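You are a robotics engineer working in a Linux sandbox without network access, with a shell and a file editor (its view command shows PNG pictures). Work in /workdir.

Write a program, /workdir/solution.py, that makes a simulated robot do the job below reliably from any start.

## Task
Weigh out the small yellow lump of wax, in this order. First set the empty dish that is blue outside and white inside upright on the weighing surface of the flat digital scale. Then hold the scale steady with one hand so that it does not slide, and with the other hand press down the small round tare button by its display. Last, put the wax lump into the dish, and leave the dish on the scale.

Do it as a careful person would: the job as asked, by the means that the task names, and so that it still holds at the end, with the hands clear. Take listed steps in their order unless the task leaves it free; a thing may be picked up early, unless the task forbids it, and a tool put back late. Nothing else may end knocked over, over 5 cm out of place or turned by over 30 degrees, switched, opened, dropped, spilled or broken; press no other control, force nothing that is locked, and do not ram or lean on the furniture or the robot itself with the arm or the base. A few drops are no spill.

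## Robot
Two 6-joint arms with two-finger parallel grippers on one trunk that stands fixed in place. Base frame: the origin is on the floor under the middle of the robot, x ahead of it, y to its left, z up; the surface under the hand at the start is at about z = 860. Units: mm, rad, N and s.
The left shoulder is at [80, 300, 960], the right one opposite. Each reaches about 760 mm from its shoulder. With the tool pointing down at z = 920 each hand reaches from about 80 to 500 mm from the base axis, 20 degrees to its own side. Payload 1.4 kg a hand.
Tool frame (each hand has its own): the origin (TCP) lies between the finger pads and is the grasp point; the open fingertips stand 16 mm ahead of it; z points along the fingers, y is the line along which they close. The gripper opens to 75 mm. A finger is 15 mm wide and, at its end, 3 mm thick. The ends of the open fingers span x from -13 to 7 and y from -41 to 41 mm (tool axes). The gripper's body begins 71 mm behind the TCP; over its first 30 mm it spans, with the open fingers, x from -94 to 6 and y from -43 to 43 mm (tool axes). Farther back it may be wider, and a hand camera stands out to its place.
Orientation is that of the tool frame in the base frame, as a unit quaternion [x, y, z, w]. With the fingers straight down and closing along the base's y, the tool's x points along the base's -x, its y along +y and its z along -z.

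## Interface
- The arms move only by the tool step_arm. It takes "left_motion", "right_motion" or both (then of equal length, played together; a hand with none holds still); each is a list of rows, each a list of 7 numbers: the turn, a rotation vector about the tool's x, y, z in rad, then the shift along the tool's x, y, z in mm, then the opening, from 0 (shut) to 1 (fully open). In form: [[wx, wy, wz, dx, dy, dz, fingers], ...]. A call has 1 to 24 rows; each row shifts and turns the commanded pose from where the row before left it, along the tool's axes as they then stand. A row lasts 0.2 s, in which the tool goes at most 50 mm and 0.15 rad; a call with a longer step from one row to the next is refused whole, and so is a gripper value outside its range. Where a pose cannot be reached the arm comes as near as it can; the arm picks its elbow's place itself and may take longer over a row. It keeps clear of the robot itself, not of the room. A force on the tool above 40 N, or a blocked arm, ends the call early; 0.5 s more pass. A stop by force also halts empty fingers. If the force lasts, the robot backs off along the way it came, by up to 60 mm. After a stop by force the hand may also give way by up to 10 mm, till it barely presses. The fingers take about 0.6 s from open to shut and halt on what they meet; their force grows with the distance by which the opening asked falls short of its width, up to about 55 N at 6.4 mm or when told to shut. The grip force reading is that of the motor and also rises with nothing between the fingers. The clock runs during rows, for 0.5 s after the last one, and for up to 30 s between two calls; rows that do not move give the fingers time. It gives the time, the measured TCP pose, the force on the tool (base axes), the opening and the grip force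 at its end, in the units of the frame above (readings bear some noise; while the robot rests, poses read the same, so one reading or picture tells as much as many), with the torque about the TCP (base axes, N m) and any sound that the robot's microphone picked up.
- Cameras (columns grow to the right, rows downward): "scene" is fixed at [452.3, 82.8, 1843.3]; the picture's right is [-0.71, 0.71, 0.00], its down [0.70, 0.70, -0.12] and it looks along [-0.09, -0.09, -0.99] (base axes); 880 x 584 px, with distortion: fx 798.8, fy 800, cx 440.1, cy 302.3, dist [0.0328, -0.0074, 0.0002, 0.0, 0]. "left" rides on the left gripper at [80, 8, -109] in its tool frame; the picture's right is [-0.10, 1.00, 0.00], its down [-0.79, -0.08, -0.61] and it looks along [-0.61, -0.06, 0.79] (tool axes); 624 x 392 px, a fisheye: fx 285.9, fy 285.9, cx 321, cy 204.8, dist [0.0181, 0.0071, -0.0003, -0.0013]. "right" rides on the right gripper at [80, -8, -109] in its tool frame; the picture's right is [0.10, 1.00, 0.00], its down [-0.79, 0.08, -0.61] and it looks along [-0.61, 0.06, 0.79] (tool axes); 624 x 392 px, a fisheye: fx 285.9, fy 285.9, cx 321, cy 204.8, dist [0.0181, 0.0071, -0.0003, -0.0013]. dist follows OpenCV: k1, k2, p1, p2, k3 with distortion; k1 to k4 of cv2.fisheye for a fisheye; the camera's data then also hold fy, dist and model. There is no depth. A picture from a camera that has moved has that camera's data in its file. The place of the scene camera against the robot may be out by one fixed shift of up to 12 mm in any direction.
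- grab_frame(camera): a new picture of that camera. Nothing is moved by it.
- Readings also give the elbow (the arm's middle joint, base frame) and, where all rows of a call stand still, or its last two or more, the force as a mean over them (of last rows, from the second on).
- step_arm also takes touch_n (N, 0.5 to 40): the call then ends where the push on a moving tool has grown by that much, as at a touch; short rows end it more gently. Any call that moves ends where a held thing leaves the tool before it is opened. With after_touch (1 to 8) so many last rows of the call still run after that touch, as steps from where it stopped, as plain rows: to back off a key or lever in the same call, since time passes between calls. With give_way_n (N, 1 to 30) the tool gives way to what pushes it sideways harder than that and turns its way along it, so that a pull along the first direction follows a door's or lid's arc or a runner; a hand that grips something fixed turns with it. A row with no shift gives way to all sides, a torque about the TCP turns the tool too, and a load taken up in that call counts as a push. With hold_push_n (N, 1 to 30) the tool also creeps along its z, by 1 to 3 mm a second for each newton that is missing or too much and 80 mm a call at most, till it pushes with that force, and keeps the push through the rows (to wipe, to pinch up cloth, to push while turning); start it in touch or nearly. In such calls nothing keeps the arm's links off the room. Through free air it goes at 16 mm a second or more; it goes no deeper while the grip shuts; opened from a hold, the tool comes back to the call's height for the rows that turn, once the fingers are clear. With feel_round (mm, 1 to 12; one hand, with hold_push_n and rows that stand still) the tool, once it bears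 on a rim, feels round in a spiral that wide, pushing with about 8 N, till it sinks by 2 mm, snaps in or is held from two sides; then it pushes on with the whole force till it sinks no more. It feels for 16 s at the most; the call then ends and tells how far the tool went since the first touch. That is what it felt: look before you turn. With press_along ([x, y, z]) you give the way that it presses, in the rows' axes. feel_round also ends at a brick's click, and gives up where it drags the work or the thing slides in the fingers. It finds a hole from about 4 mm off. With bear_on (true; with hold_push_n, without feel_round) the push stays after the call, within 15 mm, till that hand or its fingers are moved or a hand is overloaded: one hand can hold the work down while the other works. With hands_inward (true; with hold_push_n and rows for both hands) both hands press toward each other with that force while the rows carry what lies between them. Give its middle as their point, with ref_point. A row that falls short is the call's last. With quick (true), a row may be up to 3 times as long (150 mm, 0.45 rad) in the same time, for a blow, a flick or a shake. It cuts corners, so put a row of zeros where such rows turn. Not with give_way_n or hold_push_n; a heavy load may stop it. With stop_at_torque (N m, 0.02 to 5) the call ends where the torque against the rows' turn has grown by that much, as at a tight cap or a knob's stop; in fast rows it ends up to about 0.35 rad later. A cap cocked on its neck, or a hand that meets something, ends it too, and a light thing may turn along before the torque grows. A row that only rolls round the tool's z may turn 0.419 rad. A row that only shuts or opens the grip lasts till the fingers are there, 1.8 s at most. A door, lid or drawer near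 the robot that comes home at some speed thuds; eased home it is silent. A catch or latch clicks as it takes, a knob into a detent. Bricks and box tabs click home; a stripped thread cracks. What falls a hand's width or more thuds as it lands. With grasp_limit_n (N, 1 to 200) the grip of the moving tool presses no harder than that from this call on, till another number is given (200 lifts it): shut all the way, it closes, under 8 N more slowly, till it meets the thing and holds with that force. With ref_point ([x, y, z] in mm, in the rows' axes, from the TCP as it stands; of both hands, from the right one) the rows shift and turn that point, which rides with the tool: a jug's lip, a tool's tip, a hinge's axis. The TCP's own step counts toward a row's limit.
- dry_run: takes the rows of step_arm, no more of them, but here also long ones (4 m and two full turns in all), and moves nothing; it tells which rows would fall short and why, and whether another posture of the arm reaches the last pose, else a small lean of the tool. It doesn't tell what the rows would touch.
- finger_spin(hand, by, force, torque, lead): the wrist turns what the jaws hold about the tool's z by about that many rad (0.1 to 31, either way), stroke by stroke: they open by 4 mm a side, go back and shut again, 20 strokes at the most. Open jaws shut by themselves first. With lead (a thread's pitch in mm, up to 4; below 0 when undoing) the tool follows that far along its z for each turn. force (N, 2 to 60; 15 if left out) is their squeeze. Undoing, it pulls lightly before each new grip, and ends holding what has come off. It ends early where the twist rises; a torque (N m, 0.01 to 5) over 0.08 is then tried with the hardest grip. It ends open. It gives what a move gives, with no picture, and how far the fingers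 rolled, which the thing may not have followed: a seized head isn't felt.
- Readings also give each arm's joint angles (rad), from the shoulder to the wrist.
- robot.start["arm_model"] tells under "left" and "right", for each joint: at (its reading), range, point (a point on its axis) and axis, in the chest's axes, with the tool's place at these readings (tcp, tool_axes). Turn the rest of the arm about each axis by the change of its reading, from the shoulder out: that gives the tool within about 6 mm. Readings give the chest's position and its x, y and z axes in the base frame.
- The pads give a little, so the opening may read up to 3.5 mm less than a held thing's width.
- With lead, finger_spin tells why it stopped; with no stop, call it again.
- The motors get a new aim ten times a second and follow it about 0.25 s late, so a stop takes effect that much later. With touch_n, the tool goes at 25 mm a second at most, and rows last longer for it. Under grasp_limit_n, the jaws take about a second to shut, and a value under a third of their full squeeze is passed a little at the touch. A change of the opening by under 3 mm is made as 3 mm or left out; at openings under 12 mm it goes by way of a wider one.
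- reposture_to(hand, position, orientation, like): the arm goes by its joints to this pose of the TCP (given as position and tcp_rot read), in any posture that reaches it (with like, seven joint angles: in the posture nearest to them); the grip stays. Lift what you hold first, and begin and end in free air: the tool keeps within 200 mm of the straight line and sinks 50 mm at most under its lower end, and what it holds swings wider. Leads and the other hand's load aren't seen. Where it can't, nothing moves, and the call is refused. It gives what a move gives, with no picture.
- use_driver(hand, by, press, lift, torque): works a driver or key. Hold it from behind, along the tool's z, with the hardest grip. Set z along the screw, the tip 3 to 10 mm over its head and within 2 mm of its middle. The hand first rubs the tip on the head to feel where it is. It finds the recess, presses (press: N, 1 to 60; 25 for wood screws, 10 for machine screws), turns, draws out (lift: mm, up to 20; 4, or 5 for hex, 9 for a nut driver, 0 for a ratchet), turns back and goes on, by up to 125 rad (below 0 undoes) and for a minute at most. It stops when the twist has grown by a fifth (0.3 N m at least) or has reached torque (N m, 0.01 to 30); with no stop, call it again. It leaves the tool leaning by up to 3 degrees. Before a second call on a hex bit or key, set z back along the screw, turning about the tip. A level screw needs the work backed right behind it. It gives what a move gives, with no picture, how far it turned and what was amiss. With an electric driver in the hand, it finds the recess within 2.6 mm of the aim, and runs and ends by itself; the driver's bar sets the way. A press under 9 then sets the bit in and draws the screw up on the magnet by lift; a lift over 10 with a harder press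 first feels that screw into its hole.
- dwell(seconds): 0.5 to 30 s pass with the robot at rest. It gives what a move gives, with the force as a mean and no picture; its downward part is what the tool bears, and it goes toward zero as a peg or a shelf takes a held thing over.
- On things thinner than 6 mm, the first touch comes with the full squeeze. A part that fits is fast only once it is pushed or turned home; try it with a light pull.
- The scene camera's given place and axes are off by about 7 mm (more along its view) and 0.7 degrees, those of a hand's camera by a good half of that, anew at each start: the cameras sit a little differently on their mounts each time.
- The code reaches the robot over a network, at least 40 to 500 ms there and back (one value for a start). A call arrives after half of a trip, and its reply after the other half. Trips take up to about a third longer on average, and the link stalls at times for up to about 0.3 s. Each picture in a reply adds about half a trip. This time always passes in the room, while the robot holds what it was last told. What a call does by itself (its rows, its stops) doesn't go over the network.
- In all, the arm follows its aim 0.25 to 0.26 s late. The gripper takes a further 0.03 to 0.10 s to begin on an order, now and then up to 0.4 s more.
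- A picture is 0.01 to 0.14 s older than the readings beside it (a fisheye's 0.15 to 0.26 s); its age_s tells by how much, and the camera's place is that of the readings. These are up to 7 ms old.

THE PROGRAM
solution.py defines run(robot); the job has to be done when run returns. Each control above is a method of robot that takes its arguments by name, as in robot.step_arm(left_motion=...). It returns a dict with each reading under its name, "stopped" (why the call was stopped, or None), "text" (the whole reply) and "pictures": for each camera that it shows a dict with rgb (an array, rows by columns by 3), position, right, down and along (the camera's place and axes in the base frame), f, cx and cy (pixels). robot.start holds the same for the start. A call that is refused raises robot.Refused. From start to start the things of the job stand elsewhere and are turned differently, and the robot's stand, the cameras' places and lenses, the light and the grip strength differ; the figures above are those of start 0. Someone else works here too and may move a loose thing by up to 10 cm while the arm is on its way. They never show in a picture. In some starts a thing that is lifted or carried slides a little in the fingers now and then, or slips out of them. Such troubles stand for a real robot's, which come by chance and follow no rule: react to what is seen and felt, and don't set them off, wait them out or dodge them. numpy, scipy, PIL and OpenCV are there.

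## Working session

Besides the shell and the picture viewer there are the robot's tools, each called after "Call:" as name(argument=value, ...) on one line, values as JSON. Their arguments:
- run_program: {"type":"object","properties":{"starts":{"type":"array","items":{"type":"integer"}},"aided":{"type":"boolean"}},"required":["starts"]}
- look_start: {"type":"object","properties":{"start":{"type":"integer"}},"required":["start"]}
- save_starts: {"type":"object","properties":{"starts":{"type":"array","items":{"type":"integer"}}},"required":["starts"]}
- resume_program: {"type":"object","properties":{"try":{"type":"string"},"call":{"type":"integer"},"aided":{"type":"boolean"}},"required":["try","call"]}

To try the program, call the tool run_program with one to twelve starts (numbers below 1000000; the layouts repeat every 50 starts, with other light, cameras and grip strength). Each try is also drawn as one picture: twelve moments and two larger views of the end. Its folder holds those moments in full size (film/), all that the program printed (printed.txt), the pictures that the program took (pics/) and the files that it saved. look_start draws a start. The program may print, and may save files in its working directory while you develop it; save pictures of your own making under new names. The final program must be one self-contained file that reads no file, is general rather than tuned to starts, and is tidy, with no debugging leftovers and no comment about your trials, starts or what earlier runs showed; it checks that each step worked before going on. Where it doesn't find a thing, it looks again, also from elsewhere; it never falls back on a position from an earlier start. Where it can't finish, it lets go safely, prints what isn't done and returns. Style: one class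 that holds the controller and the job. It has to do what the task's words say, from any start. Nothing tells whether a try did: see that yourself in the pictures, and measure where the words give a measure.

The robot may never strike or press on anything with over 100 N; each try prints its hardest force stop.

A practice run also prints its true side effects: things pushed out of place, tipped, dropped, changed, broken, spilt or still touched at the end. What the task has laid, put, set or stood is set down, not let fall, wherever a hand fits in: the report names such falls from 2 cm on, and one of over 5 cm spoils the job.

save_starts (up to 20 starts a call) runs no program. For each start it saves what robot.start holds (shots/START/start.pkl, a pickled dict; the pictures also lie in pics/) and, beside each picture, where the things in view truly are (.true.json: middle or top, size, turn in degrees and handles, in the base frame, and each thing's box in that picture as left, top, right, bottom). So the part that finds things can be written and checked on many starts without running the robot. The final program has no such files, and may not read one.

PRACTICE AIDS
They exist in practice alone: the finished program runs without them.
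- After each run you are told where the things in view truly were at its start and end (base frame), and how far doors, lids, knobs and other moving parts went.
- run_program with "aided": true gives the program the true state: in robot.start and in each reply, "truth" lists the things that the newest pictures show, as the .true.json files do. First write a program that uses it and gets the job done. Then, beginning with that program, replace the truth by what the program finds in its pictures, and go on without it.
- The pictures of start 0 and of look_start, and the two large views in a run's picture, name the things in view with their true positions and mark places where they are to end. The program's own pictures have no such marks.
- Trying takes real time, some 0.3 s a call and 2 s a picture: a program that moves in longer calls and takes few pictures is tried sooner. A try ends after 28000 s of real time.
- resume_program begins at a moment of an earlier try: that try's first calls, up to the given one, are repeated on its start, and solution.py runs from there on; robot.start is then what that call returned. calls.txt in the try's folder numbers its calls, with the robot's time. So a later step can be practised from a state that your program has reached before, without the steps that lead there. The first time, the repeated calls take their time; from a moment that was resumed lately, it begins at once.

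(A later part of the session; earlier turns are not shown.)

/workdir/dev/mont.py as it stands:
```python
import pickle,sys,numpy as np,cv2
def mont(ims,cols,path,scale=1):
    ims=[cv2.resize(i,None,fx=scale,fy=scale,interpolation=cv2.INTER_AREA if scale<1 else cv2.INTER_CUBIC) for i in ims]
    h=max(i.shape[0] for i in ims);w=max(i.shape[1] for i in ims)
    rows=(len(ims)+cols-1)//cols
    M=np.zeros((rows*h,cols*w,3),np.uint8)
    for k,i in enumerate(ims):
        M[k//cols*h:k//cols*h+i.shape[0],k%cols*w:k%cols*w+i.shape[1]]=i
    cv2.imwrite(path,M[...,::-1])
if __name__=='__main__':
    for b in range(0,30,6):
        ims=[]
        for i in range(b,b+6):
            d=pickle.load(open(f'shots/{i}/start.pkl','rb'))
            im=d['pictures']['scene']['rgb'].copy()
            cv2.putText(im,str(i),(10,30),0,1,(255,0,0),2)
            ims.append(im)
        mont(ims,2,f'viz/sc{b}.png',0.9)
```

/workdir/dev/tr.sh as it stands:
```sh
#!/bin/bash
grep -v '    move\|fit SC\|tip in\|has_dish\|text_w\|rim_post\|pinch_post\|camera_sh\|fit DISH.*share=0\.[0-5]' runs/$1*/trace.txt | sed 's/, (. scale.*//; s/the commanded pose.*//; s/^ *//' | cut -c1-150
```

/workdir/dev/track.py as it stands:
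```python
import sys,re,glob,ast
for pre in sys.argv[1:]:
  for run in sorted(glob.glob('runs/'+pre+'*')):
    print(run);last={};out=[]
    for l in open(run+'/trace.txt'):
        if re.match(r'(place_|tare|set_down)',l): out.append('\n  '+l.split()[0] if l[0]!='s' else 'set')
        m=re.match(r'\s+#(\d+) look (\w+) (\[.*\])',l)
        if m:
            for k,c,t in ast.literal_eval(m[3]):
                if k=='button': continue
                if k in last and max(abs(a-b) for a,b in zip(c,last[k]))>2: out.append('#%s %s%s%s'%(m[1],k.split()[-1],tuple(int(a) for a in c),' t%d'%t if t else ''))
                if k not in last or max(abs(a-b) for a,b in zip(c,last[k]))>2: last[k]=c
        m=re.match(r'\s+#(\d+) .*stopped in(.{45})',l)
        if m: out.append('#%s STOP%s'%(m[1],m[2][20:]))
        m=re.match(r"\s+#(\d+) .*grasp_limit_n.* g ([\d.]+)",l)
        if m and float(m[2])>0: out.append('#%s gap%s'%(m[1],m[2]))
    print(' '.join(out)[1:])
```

Call:
run_program(starts=[65,67,68,69,71,72,73,74,75,76], aided=true)

```text
start 65: the program ran to its end; ended at 244 s after 106 calls; force stops 0; side effects: none; picture: runs/027_start65/film.png
truly, at the start (base frame, mm): weighing dish middle [641.0, 167.0, 875.0], turned -143.0 degrees; pigment scale pan top [606.0, -73.0, 878.0], turned -64.0 degrees; pigment scale middle [590.0, -81.0, 869.0], turned -64.0 degrees; pigment scale tare button middle [537.0, -169.0, 879.0], slid to -0.0 (shut 0.0, open 2.0); wax lump middle [640.0, -247.0, 865.0], turned -164.0 degrees; white tissue middle [797.0, -224.0, 861.0], its own corners [[768.0, -150.0, 861.0], [727.0, -262.0, 860.0], [825.0, -298.0, 860.0], [866.0, -186.0, 862.0]], 100% lying open; lilac tissue middle [799.0, -203.0, 860.0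], its own corners [[777.0, -126.0, 860.0], [726.0, -234.0, 860.0], [821.0, -279.0, 860.0], [872.0, -171.0, 860.0]], 100% lying open; pigment spoon middle [800.0, 275.0, 867.0], turned 5.0 degrees; granite grinding slab middle [815.0, 435.0, 870.0], turned -87.0 degrees; recipe card middle [530.0, -730.0, 860.0], its own corners [[488.0, -669.0, 860.0], [497.0, -796.0, 860.0], [572.0, -791.0, 860.0], [563.0, -664.0, 860.0]], 100% lying open
truly, at the end (base frame, mm): weighing dish middle [601.0, -59.0, 893.0], turned -171.0 degrees; pigment scale pan top [606.0, -73.0, 878.0], turned -63.0 degrees; pigment scale middle [590.0, -81.0, 869.0], turned -63.0 degrees; pigment scale tare button middle [538.0, -169.0, 879.0], slid to -0.0 (shut 0.0, open 2.0); wax lump middle [603.0, -57.0, 891.0], turned -144.0 degrees; recipe card middle [530.0, -730.0, 860.0], its own corners [[488.0, -669.0, 860.0], [497.0, -796.0, 860.0], [572.0, -791.0, 860.0], [563.0, -664.0, 860.0]], 100% lying open; mortar middle [586.0, 760.0, 905.0], turned -60.0 degrees; batch stamp middle [680.0, -670.0, 899.0], turned -90.0 degrees; porcelain muller middle [735.0, 610.0, 911.0], turned -90.0 degrees
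truly, parts that move: pigment scale tare button slides from 0 (shut) to 2 (open) mm: -0 at the start, -0 to 2 on the way, -0 at the end
The wax is weighed out.

start 67: the program ran to its end; ended at 206 s after 93 calls; force stops 0; side effects: none; picture: runs/027_start67/film.png
truly, at the start (base frame, mm): weighing dish middle [592.0, 281.0, 875.0], turned 156.0 degrees; pigment scale pan top [584.0, -36.0, 878.0], turned -83.0 degrees; pigment scale middle [566.0, -38.0, 869.0], turned -83.0 degrees; pigment scale tare button middle [488.0, -104.0, 879.0], slid to -0.0 (shut 0.0, open 2.0); wax lump middle [524.0, -306.0, 865.0], turned 138.0 degrees; recipe card middle [530.0, -680.0, 860.0], its own corners [[488.0, -619.0, 860.0], [497.0, -746.0, 860.0], [572.0, -741.0, 860.0], [563.0, -614.0, 860.0]], 100% lying open; white tissue middle [797.0, -174.0, 861.0], its own corners [[768.0, -100.0, 861.0], [727.0, -212.0, 860.0], [825.0, -248.0, 860.0], [866.0, -136.0, 862.0]], 100% lying open; pigment spoon middle [800.0, 325.0, 867.0], turned 5.0 degrees; batch stamp middle [680.0, -620.0, 899.0], turned -90.0 degrees; lilac tissue middle [799.0, -153.0, 860.0], its own corners [[777.0, -76.0, 860.0], [726.0, -184.0, 860.0], [821.0, -229.0, 860.0], [872.0, -121.0, 860.0]], 100% lying open; birch painting panel middle [830.0, -420.0, 869.0], turned -94.0 degrees
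truly, at the end (base frame, mm): weighing dish middle [587.0, -31.0, 893.0], turned 129.0 degrees; pigment scale pan top [584.0, -36.0, 878.0], turned -83.0 degrees; pigment scale middle [566.0, -38.0, 869.0], turned -83.0 degrees; pigment scale tare button middle [488.0, -104.0, 879.0], slid to -0.0 (shut 0.0, open 2.0); wax lump middle [600.0, -22.0, 891.0], turned 90.0 degrees; recipe card middle [530.0, -680.0, 860.0], its own corners [[488.0, -619.0, 860.0], [497.0, -746.0, 860.0], [572.0, -741.0, 860.0], [563.0, -614.0, 860.0]], 100% lying open; batch stamp middle [680.0, -620.0, 899.0], turned -90.0 degrees; ink pad middle [580.0, -850.0, 868.0], turned -90.0 degrees
truly, parts that move: pigment scale tare button slides from 0 (shut) to 2 (open) mm: -0 at the start, -0 to 2 on the way, -0 at the end
The wax is weighed out.

start 68: the program ran to its end; ended at 196 s after 85 calls; force stops 0; side effects: none; picture: runs/027_start68/film.png
truly, at the start (base frame, mm): weighing dish middle [557.0, 140.0, 875.0], turned 44.0 degrees; pigment scale pan top [498.0, -184.0, 878.0], turned -85.0 degrees; pigment scale middle [480.0, -186.0, 869.0], turned -85.0 degrees; pigment scale tare button middle [399.0, -248.0, 879.0], slid to -0.0 (shut 0.0, open 2.0); wax lump middle [599.0, -404.0, 865.0], turned 155.0 degrees; granite grinding slab middle [765.0, 385.0, 870.0], turned -87.0 degrees; pigment spoon middle [750.0, 225.0, 867.0], turned 5.0 degrees; porcelain muller middle [685.0, 560.0, 911.0], turned -90.0 degrees; mortar middle [536.0, 710.0, 905.0], turned -60.0 degrees; white tissue middle [747.0, -274.0, 861.0], its own corners [[718.0, -200.0, 861.0], [677.0, -312.0, 860.0], [775.0, -348.0, 860.0], [816.0, -236.0, 862.0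]], 100% lying open; lilac tissue middle [749.0, -253.0, 860.0], its own corners [[727.0, -176.0, 860.0], [676.0, -284.0, 860.0], [771.0, -329.0, 860.0], [822.0, -221.0, 860.0]], 100% lying open; navy jar lid middle [784.0, 81.0, 865.0], turned -90.0 degrees
truly, at the end (base frame, mm): weighing dish middle [501.0, -184.0, 893.0], turned 1.0 degrees; pigment scale pan top [498.0, -185.0, 878.0], turned -85.0 degrees; pigment scale middle [480.0, -186.0, 869.0], turned -85.0 degrees; pigment scale tare button middle [399.0, -248.0, 879.0], slid to -0.0 (shut 0.0, open 2.0); wax lump middle [502.0, -179.0, 891.0], turned 78.0 degrees; mortar middle [536.0, 710.0, 905.0], turned -60.0 degrees; recipe card middle [480.0, -780.0, 860.0], its own corners [[438.0, -719.0, 860.0], [447.0, -846.0, 860.0], [522.0, -841.0, 860.0], [513.0, -714.0, 860.0]], 100% lying open; porcelain muller middle [685.0, 560.0, 911.0], turned -90.0 degrees; batch stamp middle [630.0, -720.0, 899.0], turned -90.0 degrees
truly, parts that move: pigment scale tare button slides from 0 (shut) to 2 (open) mm: -0 at the start, -0 to 2 on the way, -0 at the end
The wax is weighed out.

start 69: the program ran to its end; ended at 315 s after 110 calls; force stops 0; side effects: none; picture: runs/027_start69/film.png
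truly, at the start (base frame, mm): weighing dish middle [417.0, 44.0, 875.0], turned 32.0 degrees; pigment scale pan top [459.0, -164.0, 878.0], turned -87.0 degrees; pigment scale middle [441.0, -165.0, 869.0], turned -87.0 degrees; pigment scale tare button middle [358.0, -224.0, 879.0], slid to -0.0 (shut 0.0, open 2.0); wax lump middle [583.0, -185.0, 865.0], turned -53.0 degrees; white tissue middle [697.0, -274.0, 861.0], its own corners [[668.0, -200.0, 861.0], [627.0, -312.0, 860.0], [725.0, -348.0, 860.0], [766.0, -236.0, 862.0]], 100% lying open; lilac tissue middle [699.0, -253.0, 860.0], its own corners [[677.0, -176.0, 860.0], [626.0, -284.0, 860.0], [721.0, -329.0, 860.0], [772.0, -221.0, 860.0]], 100% lying open; granite grinding slab middle [715.0, 385.0, 870.0], turned -87.0 degrees; pigment spoon middle [700.0, 225.0, 867.0], turned 5.0 degrees; pencil middle [721.0, -192.0, 863.0], turned 157.0 degrees; porcelain muller middle [635.0, 560.0, 911.0], turned -90.0 degrees; red pigment jar middle [732.0, -133.0, 917.0], turned -90.0 degrees; birch painting panel middle [730.0, -520.0, 869.0], turned -94.0 degrees; red-stained jar lid middle [697.0, -37.0, 865.0], turned 90.0 degrees; navy jar lid middle [734.0, 81.0, 865.0], turned -90.0 degrees; ochre pigment jar middle [794.0, -178.0, 918.0], turned -90.0 degrees
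truly, at the end (base frame, mm): weighing dish middle [456.0, -163.0, 893.0], turned 9.0 degrees; pigment scale pan top [459.0, -164.0, 878.0], turned -87.0 degrees; pigment scale middle [441.0, -165.0, 869.0], turned -87.0 degrees; pigment scale tare button middle [358.0, -224.0, 879.0], slid to -0.0 (shut 0.0, open 2.0); wax lump middle [562.0, -185.0, 865.0], turned 79.0 degrees; pestle middle [457.0, 729.0, 954.0], turned -34.0 degrees; mortar middle [486.0, 710.0, 905.0], turned -60.0 degrees; recipe card middle [430.0, -780.0, 860.0], its own corners [[388.0, -719.0, 860.0], [397.0, -846.0, 860.0], [472.0, -841.0, 860.0], [463.0, -714.0, 860.0]], 100% lying open; porcelain muller middle [635.0, 560.0, 911.0], turned -90.0 degrees; batch stamp middle [580.0, -720.0, 899.0], turned -90.0 degrees; birch painting panel middle [730.0, -520.0, 869.0], turned -94.0 degrees; granite grinding slab middle [715.0, 385.0, 870.0], turned -87.0 degrees
truly, parts that move: pigment scale tare button slides from 0 (shut) to 2 (open) mm: -0 at the start, -0 to 2 on the way, -0 at the end
Trouble: the right hand missed the wax.
Trouble: the hand cannot see the wax.
Trouble: the hand cannot see the wax.
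Trouble: the hand cannot see the wax.
Trouble: the hand cannot see the wax.
Trouble: the hand cannot see the wax.
Trouble: the hand cannot see the wax.
Trouble: the hand cannot see the wax.
Trouble: the hand cannot see the wax.
Trouble: the hand cannot see the wax.
Not done: put the wax into the dish.

start 71: the program ran to its end; ended at 206 s after 90 calls; force stops 0; side effects: none; picture: runs/027_start71/film.png
truly, at the start (base frame, mm): weighing dish middle [654.0, 127.0, 875.0], turned -30.0 degrees; pigment scale pan top [495.0, -53.0, 878.0], turned -83.0 degrees; pigment scale middle [477.0, -55.0, 869.0], turned -83.0 degrees; pigment scale tare button middle [398.0, -120.0, 879.0], slid to -0.0 (shut 0.0, open 2.0); wax lump middle [597.0, -214.0, 865.0], turned 14.0 degrees; white tissue middle [747.0, -224.0, 861.0], its own corners [[718.0, -150.0, 861.0], [677.0, -262.0, 860.0], [775.0, -298.0, 860.0], [816.0, -186.0, 862.0]], 100% lying open; lilac tissue middle [749.0, -203.0, 860.0], its own corners [[727.0, -126.0, 860.0], [676.0, -234.0, 860.0], [771.0, -279.0, 860.0], [822.0, -171.0, 860.0]], 100% lying open; pigment spoon middle [750.0, 275.0, 867.0], turned 5.0 degrees; granite grinding slab middle [765.0, 435.0, 870.0], turned -87.0 degrees; pencil middle [771.0, -142.0, 863.0], turned 157.0 degrees; birch painting panel middle [780.0, -470.0, 869.0], turned -94.0 degrees; porcelain muller middle [685.0, 610.0, 911.0], turned -90.0 degrees; navy jar lid middle [784.0, 131.0, 865.0], turned -90.0 degrees; batch stamp middle [630.0, -670.0, 899.0], turned -90.0 degrees; recipe card middle [480.0, -730.0, 860.0], its own corners [[438.0, -669.0, 860.0], [447.0, -796.0, 860.0], [522.0, -791.0, 860.0], [513.0, -664.0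, 860.0]], 100% lying open; red pigment jar middle [782.0, -83.0, 917.0], turned -90.0 degrees
truly, at the end (base frame, mm): weighing dish middle [507.0, -55.0, 893.0], turned -51.0 degrees; pigment scale pan top [495.0, -53.0, 878.0], turned -83.0 degrees; pigment scale middle [477.0, -55.0, 869.0], turned -83.0 degrees; pigment scale tare button middle [398.0, -120.0, 879.0], slid to -0.0 (shut 0.0, open 2.0); wax lump middle [506.0, -55.0, 891.0], turned 36.0 degrees; recipe card middle [480.0, -730.0, 860.0], its own corners [[438.0, -669.0, 860.0], [447.0, -796.0, 860.0], [522.0, -791.0, 860.0], [513.0, -664.0, 860.0]], 100% lying open; batch stamp middle [630.0, -670.0, 899.0], turned -90.0 degrees; porcelain muller middle [685.0, 610.0, 911.0], turned -90.0 degrees; ink pad middle [530.0, -900.0, 868.0], turned -90.0 degrees
truly, parts that move: pigment scale tare button slides from 0 (shut) to 2 (open) mm: -0 at the start, -0 to 2 on the way, -0 at the end
The wax is weighed out.

start 72: the program ran to its end; ended at 828 s after 377 calls; force stops 0; side effects: none; picture: runs/027_start72/film.png
truly, at the start (base frame, mm): weighing dish middle [447.0, 190.0, 875.0], turned -105.0 degrees; pigment scale pan top [473.0, -116.0, 878.0], turned -52.0 degrees; pigment scale middle [459.0, -127.0, 869.0], turned -52.0 degrees; pigment scale tare button middle [425.0, -223.0, 879.0], slid to -0.0 (shut 0.0, open 2.0); wax lump middle [500.0, -407.0, 865.0], turned 118.0 degrees; white tissue middle [697.0, -274.0, 861.0], its own corners [[668.0, -200.0, 861.0], [627.0, -312.0, 860.0], [725.0, -348.0, 860.0], [766.0, -236.0, 862.0]], 100% lying open; lilac tissue middle [699.0, -253.0, 860.0], its own corners [[677.0, -176.0, 860.0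], [626.0, -284.0, 860.0], [721.0, -329.0, 860.0], [772.0, -221.0, 860.0]], 100% lying open; granite grinding slab middle [715.0, 385.0, 870.0], turned -87.0 degrees; pigment spoon middle [700.0, 225.0, 867.0], turned 5.0 degrees; pencil middle [721.0, -192.0, 863.0], turned 157.0 degrees; porcelain muller middle [635.0, 560.0, 911.0], turned -90.0 degrees; red pigment jar middle [732.0, -133.0, 917.0], turned -90.0 degrees; birch painting panel middle [730.0, -520.0, 869.0], turned -94.0 degrees; red-stained jar lid middle [697.0, -37.0, 865.0], turned 90.0 degrees; navy jar lid middle [734.0, 81.0, 865.0], turned -90.0 degrees; ochre pigment jar middle [794.0, -178.0, 918.0], turned -90.0 degrees
truly, at the end (base frame, mm): weighing dish middle [489.0, -121.0, 893.0], turned -154.0 degrees; pigment scale pan top [473.0, -116.0, 878.0], turned -52.0 degrees; pigment scale middle [459.0, -127.0, 869.0], turned -52.0 degrees; pigment scale tare button middle [426.0, -224.0, 879.0], slid to -0.0 (shut 0.0, open 2.0); wax lump middle [524.0, -427.0, 865.0], turned 106.0 degrees; mortar middle [486.0, 710.0, 905.0], turned -60.0 degrees; recipe card middle [430.0, -780.0, 860.0], its own corners [[388.0, -719.0, 860.0], [397.0, -846.0, 860.0], [472.0, -841.0, 860.0], [463.0, -714.0, 860.0]], 100% lying open; porcelain muller middle [635.0, 560.0, 911.0], turned -90.0 degrees; batch stamp middle [580.0, -720.0, 899.0], turned -90.0 degrees; birch painting panel middle [730.0, -520.0, 869.0], turned -94.0 degrees; granite grinding slab middle [715.0, 385.0, 870.0], turned -87.0 degrees
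truly, parts that move: pigment scale tare button slides from 0 (shut) to 2 (open) mm: -0 at the start, -0 to 2 on the way, -0 at the end
Trouble: the left hand was stopped (stopped in row 8 (left hand): the held thing left the tool; the commanded pose is now the measured one).
Trouble: the left hand was stopped (stopped in row 8 (left hand): the held thing left the tool; the commanded pose is now the measured one).
Trouble: the right hand was stopped (stopped in row 4 (right hand): the held thing left the tool; the commanded pose is now the measured one).
Trouble: the hand cannot see the dish.
Trouble: the hand cannot see the dish.
Trouble: the hand cannot see the dish.
Trouble: the hand cannot see the dish.
Trouble: the hand cannot see the dish.
Trouble: the hand cannot see the dish.
Trouble: the hand cannot see the dish.
Not done: put the wax into the dish.

start 73: the program ran to its end; ended at 189 s after 85 calls; force stops 0; side effects: none; picture: runs/027_start73/film.png
truly, at the start (base frame, mm): weighing dish middle [458.0, 284.0, 875.0], turned -162.0 degrees; pigment scale pan top [487.0, -37.0, 878.0], turned -111.0 degrees; pigment scale middle [470.0, -30.0, 869.0], turned -111.0 degrees; pigment scale tare button middle [370.0, -50.0, 879.0], slid to -0.0 (shut 0.0, open 2.0); wax lump middle [435.0, -208.0, 865.0], turned -139.0 degrees; white tissue middle [697.0, -224.0, 861.0], its own corners [[668.0, -150.0, 861.0], [627.0, -262.0, 860.0], [725.0, -298.0, 860.0], [766.0, -186.0, 862.0]], 100% lying open; lilac tissue middle [699.0, -203.0, 860.0], its own corners [[677.0, -126.0, 860.0], [626.0, -234.0, 860.0], [721.0, -279.0, 860.0], [772.0, -171.0, 860.0]], 100% lying open; pencil middle [721.0, -142.0, 863.0], turned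 157.0 degrees; birch painting panel middle [730.0, -470.0, 869.0], turned -94.0 degrees; red pigment jar middle [732.0, -83.0, 917.0], turned -90.0 degrees; batch stamp middle [580.0, -670.0, 899.0], turned -90.0 degrees; pigment spoon middle [700.0, 275.0, 867.0], turned 5.0 degrees; ochre pigment jar middle [794.0, -128.0, 918.0], turned -90.0 degrees; granite grinding slab middle [715.0, 435.0, 870.0], turned -87.0 degrees; red-stained jar lid middle [697.0, 13.0, 865.0], turned 90.0 degrees
truly, at the end (base frame, mm): weighing dish middle [491.0, -42.0, 893.0], turned 158.0 degrees; pigment scale pan top [487.0, -37.0, 878.0], turned -111.0 degrees; pigment scale middle [470.0, -30.0, 869.0], turned -111.0 degrees; pigment scale tare button middle [370.0, -50.0, 879.0], slid to -0.0 (shut 0.0, open 2.0); wax lump middle [495.0, -39.0, 891.0], turned -127.0 degrees; recipe card middle [430.0, -730.0, 860.0], its own corners [[388.0, -669.0, 860.0], [397.0, -796.0, 860.0], [472.0, -791.0, 860.0], [463.0, -664.0, 860.0]], 100% lying open; batch stamp middle [580.0, -670.0, 899.0], turned -90.0 degrees; porcelain muller middle [635.0, 610.0, 911.0], turned -90.0 degrees; granite grinding slab middle [715.0, 435.0, 870.0], turned -87.0 degrees; ink pad middle [480.0, -900.0, 868.0], turned -90.0 degrees; birch painting panel middle [730.0, -470.0, 869.0], turned -94.0 degrees
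truly, parts that move: pigment scale tare button slides from 0 (shut) to 2 (open) mm: -0 at the start, -0 to 2 on the way, -0 at the end
The wax is weighed out.

start 74: the program ran to its end; ended at 196 s after 82 calls; force stops 0; side effects: none; picture: runs/027_start74/film.png
truly, at the start (base frame, mm): weighing dish middle [489.0, 241.0, 875.0], turned 62.0 degrees; pigment scale pan top [493.0, -100.0, 878.0], turned -90.0 degrees; pigment scale middle [475.0, -100.0, 869.0], turned -90.0 degrees; pigment scale tare button middle [389.0, -155.0, 879.0], slid to -0.0 (shut 0.0, open 2.0); wax lump middle [587.0, -214.0, 865.0], turned 156.0 degrees; white tissue middle [697.0, -274.0, 861.0], its own corners [[668.0, -200.0, 861.0], [627.0, -312.0, 860.0], [725.0, -348.0, 860.0], [766.0, -236.0, 862.0]], 100% lying open; lilac tissue middle [699.0, -253.0, 860.0], its own corners [[677.0, -176.0, 860.0], [626.0, -284.0, 860.0], [721.0, -329.0, 860.0], [772.0, -221.0, 860.0]], 100% lying open; granite grinding slab middle [715.0, 385.0, 870.0], turned -87.0 degrees; pigment spoon middle [700.0, 225.0, 867.0], turned 5.0 degrees; pencil middle [721.0, -192.0, 863.0], turned 157.0 degrees; porcelain muller middle [635.0, 560.0, 911.0], turned -90.0 degrees; red pigment jar middle [732.0, -133.0, 917.0], turned -90.0 degrees; birch painting panel middle [730.0, -520.0, 869.0], turned -94.0 degrees; red-stained jar lid middle [697.0, -37.0, 865.0], turned 90.0 degrees; navy jar lid middle [734.0, 81.0, 865.0], turned -90.0 degrees; ochre pigment jar middle [794.0, -178.0, 918.0], turned -90.0 degrees
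truly, at the end (base frame, mm): weighing dish middle [510.0, -99.0, 893.0], turned 49.0 degrees; pigment scale pan top [493.0, -100.0, 878.0], turned -90.0 degrees; pigment scale middle [475.0, -100.0, 869.0], turned -90.0 degrees; pigment scale tare button middle [389.0, -155.0, 879.0], slid to -0.0 (shut 0.0, open 2.0); wax lump middle [513.0, -100.0, 891.0], turned -120.0 degrees; pestle middle [457.0, 729.0, 954.0], turned -34.0 degrees; mortar middle [486.0, 710.0, 905.0], turned -60.0 degrees; recipe card middle [430.0, -780.0, 860.0], its own corners [[388.0, -719.0, 860.0], [397.0, -846.0, 860.0], [472.0, -841.0, 860.0], [463.0, -714.0, 860.0]], 100% lying open; porcelain muller middle [635.0, 560.0, 911.0], turned -90.0 degrees; batch stamp middle [580.0, -720.0, 899.0], turned -90.0 degrees; birch painting panel middle [730.0, -520.0, 869.0], turned -94.0 degrees; granite grinding slab middle [715.0, 385.0, 870.0], turned -87.0 degrees
truly, parts that move: pigment scale tare button slides from 0 (shut) to 2 (open) mm: -0 at the start, -0 to 2 on the way, -0 at the end; right hot plate heat dial turns from 210 (shut) to 0 (open) degrees: 210 at the start, 210 to 210 on the way, 210 at the end
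The wax is weighed out.

start 75: the program ran to its end; ended at 218 s after 82 calls; force stops 0; side effects: none; picture: runs/027_start75/film.png
truly, at the start (base frame, mm): weighing dish middle [496.0, 229.0, 875.0], turned -72.0 degrees; pigment scale pan top [550.0, -92.0, 878.0], turned -86.0 degrees; pigment scale middle [532.0, -93.0, 869.0], turned -86.0 degrees; pigment scale tare button middle [450.0, -154.0, 879.0], slid to -0.0 (shut 0.0, open 2.0); wax lump middle [462.0, -249.0, 865.0], turned -91.0 degrees; white tissue middle [797.0, -224.0, 861.0], its own corners [[768.0, -150.0, 861.0], [727.0, -262.0, 860.0], [825.0, -298.0, 860.0], [866.0, -186.0, 862.0]], 100% lying open; lilac tissue middle [799.0, -203.0, 860.0], its own corners [[777.0, -126.0, 860.0], [726.0, -234.0, 860.0], [821.0, -279.0, 860.0], [872.0, -171.0, 860.0]], 100% lying open; pigment spoon middle [800.0, 275.0, 867.0], turned 5.0 degrees; granite grinding slab middle [815.0, 435.0, 870.0], turned -87.0 degrees
truly, at the end (base frame, mm): weighing dish middle [569.0, -94.0, 893.0], turned -89.0 degrees; pigment scale pan top [550.0, -92.0, 878.0], turned -86.0 degrees; pigment scale middle [532.0, -93.0, 869.0], turned -86.0 degrees; pigment scale tare button middle [450.0, -154.0, 879.0], slid to -0.0 (shut 0.0, open 2.0); wax lump middle [568.0, -93.0, 891.0], turned -76.0 degrees; recipe card middle [530.0, -730.0, 860.0], its own corners [[488.0, -669.0, 860.0], [497.0, -796.0, 860.0], [572.0, -791.0, 860.0], [563.0, -664.0, 860.0]], 100% lying open; batch stamp middle [680.0, -670.0, 899.0], turned -90.0 degrees
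truly, parts that move: pigment scale tare button slides from 0 (shut) to 2 (open) mm: -0 at the start, -0 to 2 on the way, -0 at the end
The wax is weighed out.

start 76: the program ran to its end; ended at 230 s after 105 calls; force stops 0; side effects: none; picture: runs/027_start76/film.png
truly, at the start (base frame, mm): weighing dish middle [551.0, 281.0, 875.0], turned 90.0 degrees; pigment scale pan top [556.0, -12.0, 878.0], turned -76.0 degrees; pigment scale middle [539.0, -16.0, 869.0], turned -76.0 degrees; pigment scale tare button middle [468.0, -90.0, 879.0], slid to -0.0 (shut 0.0, open 2.0); wax lump middle [490.0, -175.0, 865.0], turned 54.0 degrees; white tissue middle [747.0, -224.0, 861.0], its own corners [[718.0, -150.0, 861.0], [677.0, -262.0, 860.0], [775.0, -298.0, 860.0], [816.0, -186.0, 862.0]], 100% lying open; lilac tissue middle [749.0, -203.0, 860.0], its own corners [[727.0, -126.0, 860.0], [676.0, -234.0, 860.0], [771.0, -279.0, 860.0], [822.0, -171.0, 860.0]], 100% lying open; pigment spoon middle [750.0, 275.0, 867.0], turned 5.0 degrees; granite grinding slab middle [765.0, 435.0, 870.0], turned -87.0 degrees; pencil middle [771.0, -142.0, 863.0], turned 157.0 degrees; birch painting panel middle [780.0, -470.0, 869.0], turned -94.0 degrees; navy jar lid middle [784.0, 131.0, 865.0], turned -90.0 degrees; porcelain muller middle [685.0, 610.0, 911.0], turned -90.0 degrees; batch stamp middle [630.0, -670.0, 899.0], turned -90.0 degrees; recipe card middle [480.0, -730.0, 860.0], its own corners [[438.0, -669.0, 860.0], [447.0, -796.0, 860.0], [522.0, -791.0, 860.0], [513.0, -664.0, 860.0]], 100% lying open; red pigment jar middle [782.0, -83.0, 917.0], turned -90.0 degrees
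truly, at the end (base frame, mm): weighing dish middle [568.0, -16.0, 893.0], turned 62.0 degrees; pigment scale pan top [557.0, -12.0, 878.0], turned -76.0 degrees; pigment scale middle [539.0, -16.0, 869.0], turned -76.0 degrees; pigment scale tare button middle [469.0, -90.0, 879.0], slid to -0.0 (shut 0.0, open 2.0); wax lump middle [570.0, -14.0, 891.0], turned -162.0 degrees; recipe card middle [480.0, -730.0, 860.0], its own corners [[438.0, -669.0, 860.0], [447.0, -796.0, 860.0], [522.0, -791.0, 860.0], [513.0, -664.0, 860.0]], 100% lying open; pestle middle [507.0, 779.0, 954.0], turned -34.0 degrees; mortar middle [536.0, 760.0, 905.0], turned -60.0 degrees; porcelain muller middle [685.0, 610.0, 911.0], turned -90.0 degrees
truly, parts that move: pigment scale tare button slides from 0 (shut) to 2 (open) mm: -0 at the start, -0 to 2 on the way, -0 at the end
Trouble: the right hand was stopped (stopped in row 5 (right hand): the held thing left the tool; the commanded pose is now the measured one).
The wax is weighed out.
```

```bash
cd /workdir; python3 dev/track.py 027_start69 027_start72; dev/tr.sh 027_start69 | sed -n '/^place_wax/,$p' | head -70
```

```text
runs/027_start69
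  place_dish #15 gap11.7 #20 dish(453, -164, 915) t3 set #26 dish(456, -163, 893) 
  tare 
  place_wax #65 lump(562, -185, 865) 
  place_wax 
  place_wax 
  place_wax 
  place_wax 
  place_wax 
  place_wax 
  place_wax 
  place_wax 
  place_wax
runs/027_start72
  place_dish #9 dish(431, 286, 875) #17 gap4.8 #20 STOPthe held thing left the t #24 dish(447, 248, 875) 
  place_dish #34 gap3.6 #38 STOPthe held thing left the t #42 dish(446, 149, 875) 
  place_dish #52 gap10.4 #58 dish(484, -115, 910) t2 set #64 dish(489, -120, 893) 
  tare 
  place_wax #101 gap15.4 #102 STOP the held thing left the  #105 lump(503, -408, 865) 
  place_wax #125 lump(507, -409, 865) #126 gap15.7 #134 lump(505, -218, 928) t4 set #145 lump(510, -412, 865) 
  place_wax #163 gap14.8 #172 lump(504, -215, 929) t3 set #185 lump(517, -417, 865) 
  place_wax #196 gap14.8 #205 lump(507, -216, 928) t1 set #217 lump(520, -419, 865) 
  place_wax #235 gap15.1 #244 lump(503, -213, 925) t6 set #257 lump(525, -419, 865) 
  place_wax #277 gap14.8 #286 lump(502, -212, 926) t8 set #298 lump(521, -421, 865) 
  place_wax #309 lump(524, -422, 865) #316 gap15.1 #325 lump(506, -213, 930) t5 set #337 lump(520, -425, 865) 
  place_wax #354 gap14.8 #364 lump(504, -213, 927) t5 set #377 lump(524, -427, 865)
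place_wax 
#52 t137.2 r 4  [ 299.9 -518.4  963.3] F [-1.2  3.3 -2.1] g 40.0 0.1  
#53 t142.5 r 22  [ 560.7 -205.6  946.8] F [-6.9 -1.8 -2.4] g 40.0 0.2  
#54 look right [('g dish', [456.0, -163.0, 893.0], 0), ('x lump', [583.0, -185.0, 865.0], 0)
find_wax  -> <at=[ 588.8 -181.2  865. ] yaw=0.00>
#55 t144.8 r 5  [ 572.3 -180.8  908. ] F [-8.2 -2.2 -2.6] g 40.0 0.0  
#56 look right [('g dish', [456.0, -163.0, 893.0], 0), ('x lump', [583.0, -185.0, 865.0], 0)
find_wax  -> <at=[ 588.7 -181.8  865. ] yaw=0.00>
#57 t147.0 r 5  [ 586.7 -181.5  891.3] F [-5.4 -0.1 -0.3] g 40.0 0.1  
bear_down right 1 16 
#58 t150.8 r 15 {'hold_push_n': 1} [ 584.7 -182.6  880.4] F [5.8 2.1 4.4] g 40.0 0.0  
#59 t152.8 r 4  [ 585.5 -181.1  880.2] F [2.7 1.6 3. ] g 28.5 0.0  
#60 look right [('g dish', [456.0, -163.0, 893.0], 0), ('x lump', [583.0, -185.0, 865.0], 0)
find_wax  -> <at=[ 589.6 -184.8  864. ] yaw=0.00>
#61 t156.3 r 4 {'grasp_limit_n': 8} [ 586.  -181.7  880.1] F [-7.8 -1.8 -0.4] g 0.0 21.0  
#62 t158.1 r 4  [ 586.1 -181.5  880.3] F [-1.9 -0.6  0.1] g 20.0 0.0  
withdraw 
#63 t160.1 r 6  [ 573.4 -183.5  943.4] F [ 0.1 -0.7 -2. ] g 20.0 0.0  
#64 t165.4 r 23  [ 297.7 -518.5  964.2] F [-3.1  3.7 -1.4] g 20.0 0.0  
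survey scale dish display wax 
#65 look scene [('g dish', [456.0, -163.0, 893.0], 0), ('x lump', [562.0, -185.0, 865.0], 0)
fit DISH -> <at=[ 784.8 -165.7  887.7] yaw=0.00 mark=0.59 share=0.75>
fit DISH -> <at=[ 454.7 -178.   923.1] yaw=0.00 mark=0.68 share=0.86>
find_wax  -> <at=[ 562.9 -199.9  880. ] yaw=0.00>
place_wax 
#66 t171.2 r 4  [ 297.9 -518.6  964.4] F [-2.2  1.7 -1.2] g 40.0 0.1  
#67 t176.3 r 21  [ 543.8 -205.6  948.9] F [-6.8 -0.5 -2.5] g 40.0 0.0  
#68 look right [('g dish', [456.0, -163.0, 893.0], 0), ('x lump', [562.0, -185.0, 865.0], 0)
find_wax  -> None
withdraw 
#69 t181.7 r 21  [ 300.7 -518.6  966.8] F [-2.5  2.5 -1.3] g 40.0 0.1  
survey scale dish display wax 
#70 look scene [('g dish', [456.0, -163.0, 893.0], 0), ('x lump', [562.0, -185.0, 865.0], 0)
fit DISH -> <at=[ 783.9 -165.4  888.4] yaw=0.00 mark=0.64 share=0.78>
fit DISH -> <at=[ 454.4 -177.6  924.3] yaw=0.00 mark=0.69 share=0.89>
find_wax  -> <at=[ 562.9 -199.9  880. ] yaw=0.00>
place_wax 
#71 t187.4 r 4  [ 300.8 -518.9  967. ] F [-2.3  2.5 -2. ] g 40.0 0.0  
#72 t192.6 r 21  [ 545.5 -205.2  949.9] F [-7.2 -2.9 -1.9] g 40.0 0.1  
#73 look right [('g dish', [456.0, -163.0, 893.0], 0), ('x lump', [562.0, -185.0, 865.0], 0)
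find_wax  -> None
withdraw 
#74 t197.9 r 21  [ 300.7 -520.3  965.9] F [-2.4  2.4 -1.3] g 40.0 0.1  
survey scale dish display wax 
#75 look scene [('g dish', [456.0, -163.0, 893.0], 0), ('x lump', [562.0, -185.0, 865.0], 0)
fit DISH -> <at=[ 783.8 -165.4  888.6] yaw=0.00 mark=0.62 share=0.78>
fit DISH -> <at=[ 454.9 -178.1  923. ] yaw=0.00 mark=0.69 share=0.91>
find_wax  -> <at=[ 562.9 -199.9  880. ] yaw=0.00>
place_wax 
#76 t203.9 r 4  [ 300.8 -520.6  966. ] F [-2.1  3.  -1.3] g 40.0 0.0  
#77 t209.0 r 21  [ 545.9 -204.6  947.9] F [-7.8 -1.5 -2.3] g 40.0 0.0  
#78 look right [('g dish', [456.0, -163.0, 893.0], 0), ('x lump', [562.0, -185.0, 865.0], 0)
find_wax  -> None
withdraw 
#79 t214.6 r 21  [ 299.2 -520.1  964.9] F [-1.9  3.9 -1.7] g 40.0 0.1  
survey scale dish display wax 
#80 look scene [('g dish', [456.0, -163.0, 893.0], 0), ('x lump', [562.0, -185.0, 865.0], 0)
fit DISH -> <at=[ 784.3 -165.5  887.9] yaw=0.00 mark=0.60 share=0.73>
fit DISH -> <at=[ 454.9 -178.2  922.8] yaw=0.00 mark=0.69 share=0.92>
find_wax  -> <at=[ 562.9 -199.8  880. ] yaw=0.00>
place_wax 
#81 t221.0 r 4  [ 299.4 -520.3  965.1] F [-2.2  2.7 -1.9] g 40.0 0.1  
#82 t226.3 r 21  [ 543.7 -204.7  950.2] F [ 1.3 -0.2  1.4] g 40.0 0.0  
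#83 look right [('g dish', [456.0, -163.0, 893.0], 0), ('x lump', [562.0, -185.0, 865.0], 0)
find_wax  -> None
withdraw 
#84 t231.8 r 21  [ 301.  -520.8  963.6] F [-2.8  4.1 -1.1] g 40.0 0.1  
survey scale dish display wax 
#85 look scene [('g dish', [456.0, -163.0, 893.0], 0), ('x lump', [562.0, -185.0, 865.0], 0)
fit DISH -> <at=[ 784.  -165.5  888.1] yaw=0.00 mark=0.59 share=0.72>
```

```bash
cd /workdir; cat dev/ov.py; ls runs/027_start69/pics | head -40; python3 dev/ov.py 027_start69 56,60,65,68 1
```

```text
import sys,pickle,glob,numpy as np,cv2;sys.path.insert(0,'dev')
from mont import mont
run=glob.glob('runs/'+sys.argv[1]+'*')[0];want=[int(a) for a in sys.argv[2].split(',')] if len(sys.argv)>2 and sys.argv[2]!='all' else None
scale=float(sys.argv[3]) if len(sys.argv)>3 else .62
L=pickle.load(open(run+'/log.pkl','rb'));ims=[]
files=sorted(glob.glob(run+'/pics/*.png'));files=iter(files[len(files)-sum(e[0]=='look' for e in L):])
for e in L:
    if e[0]=='look': name=next(files)
    if e[0]!='look' or (want and e[1] not in want) or (not want and e[2]=='scene'): continue
    im=cv2.imread(name)[...,::-1].copy()
    for f in L:
        if f[0]=='fit' and f[1]==e[1]:
            for q in f[2]: cv2.circle(im,tuple(np.round(q).astype(int)),1 if len(f[2])>1 else 2,(0,255,0) if f[3]>.55 else (255,0,0),-1)
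    if e[2]!='scene': im=im[:330,50:574].copy()
    cv2.putText(im,f'{e[1]} {e[2]}',(5,25),0,.8,(255,0,0),2);ims.append(im)
mont(ims,min(len(ims),max(1,int(1650/(ims[0].shape[1]*scale)))),'viz/a.png',scale)
000_left.json
000_left.png
000_right.json
000_right.png
000_scene.json
000_scene.png
007_scene.json
007_scene.png
013_right.json
013_right.png
016_right.json
016_right.png
020_right.json
020_right.png
028_right.json
028_right.png
036_scene.json
036_scene.png
042_left.json
042_left.png
045_left.json
045_left.png
052_right.json
052_right.png
054_right.json
054_right.png
070_scene.json
070_scene.png
074_right.json
074_right.png
076_right.json
076_right.png
081_right.json
081_right.png
087_scene.json
087_scene.png
091_right.json
091_right.png
093_scene.json
093_scene.png
```

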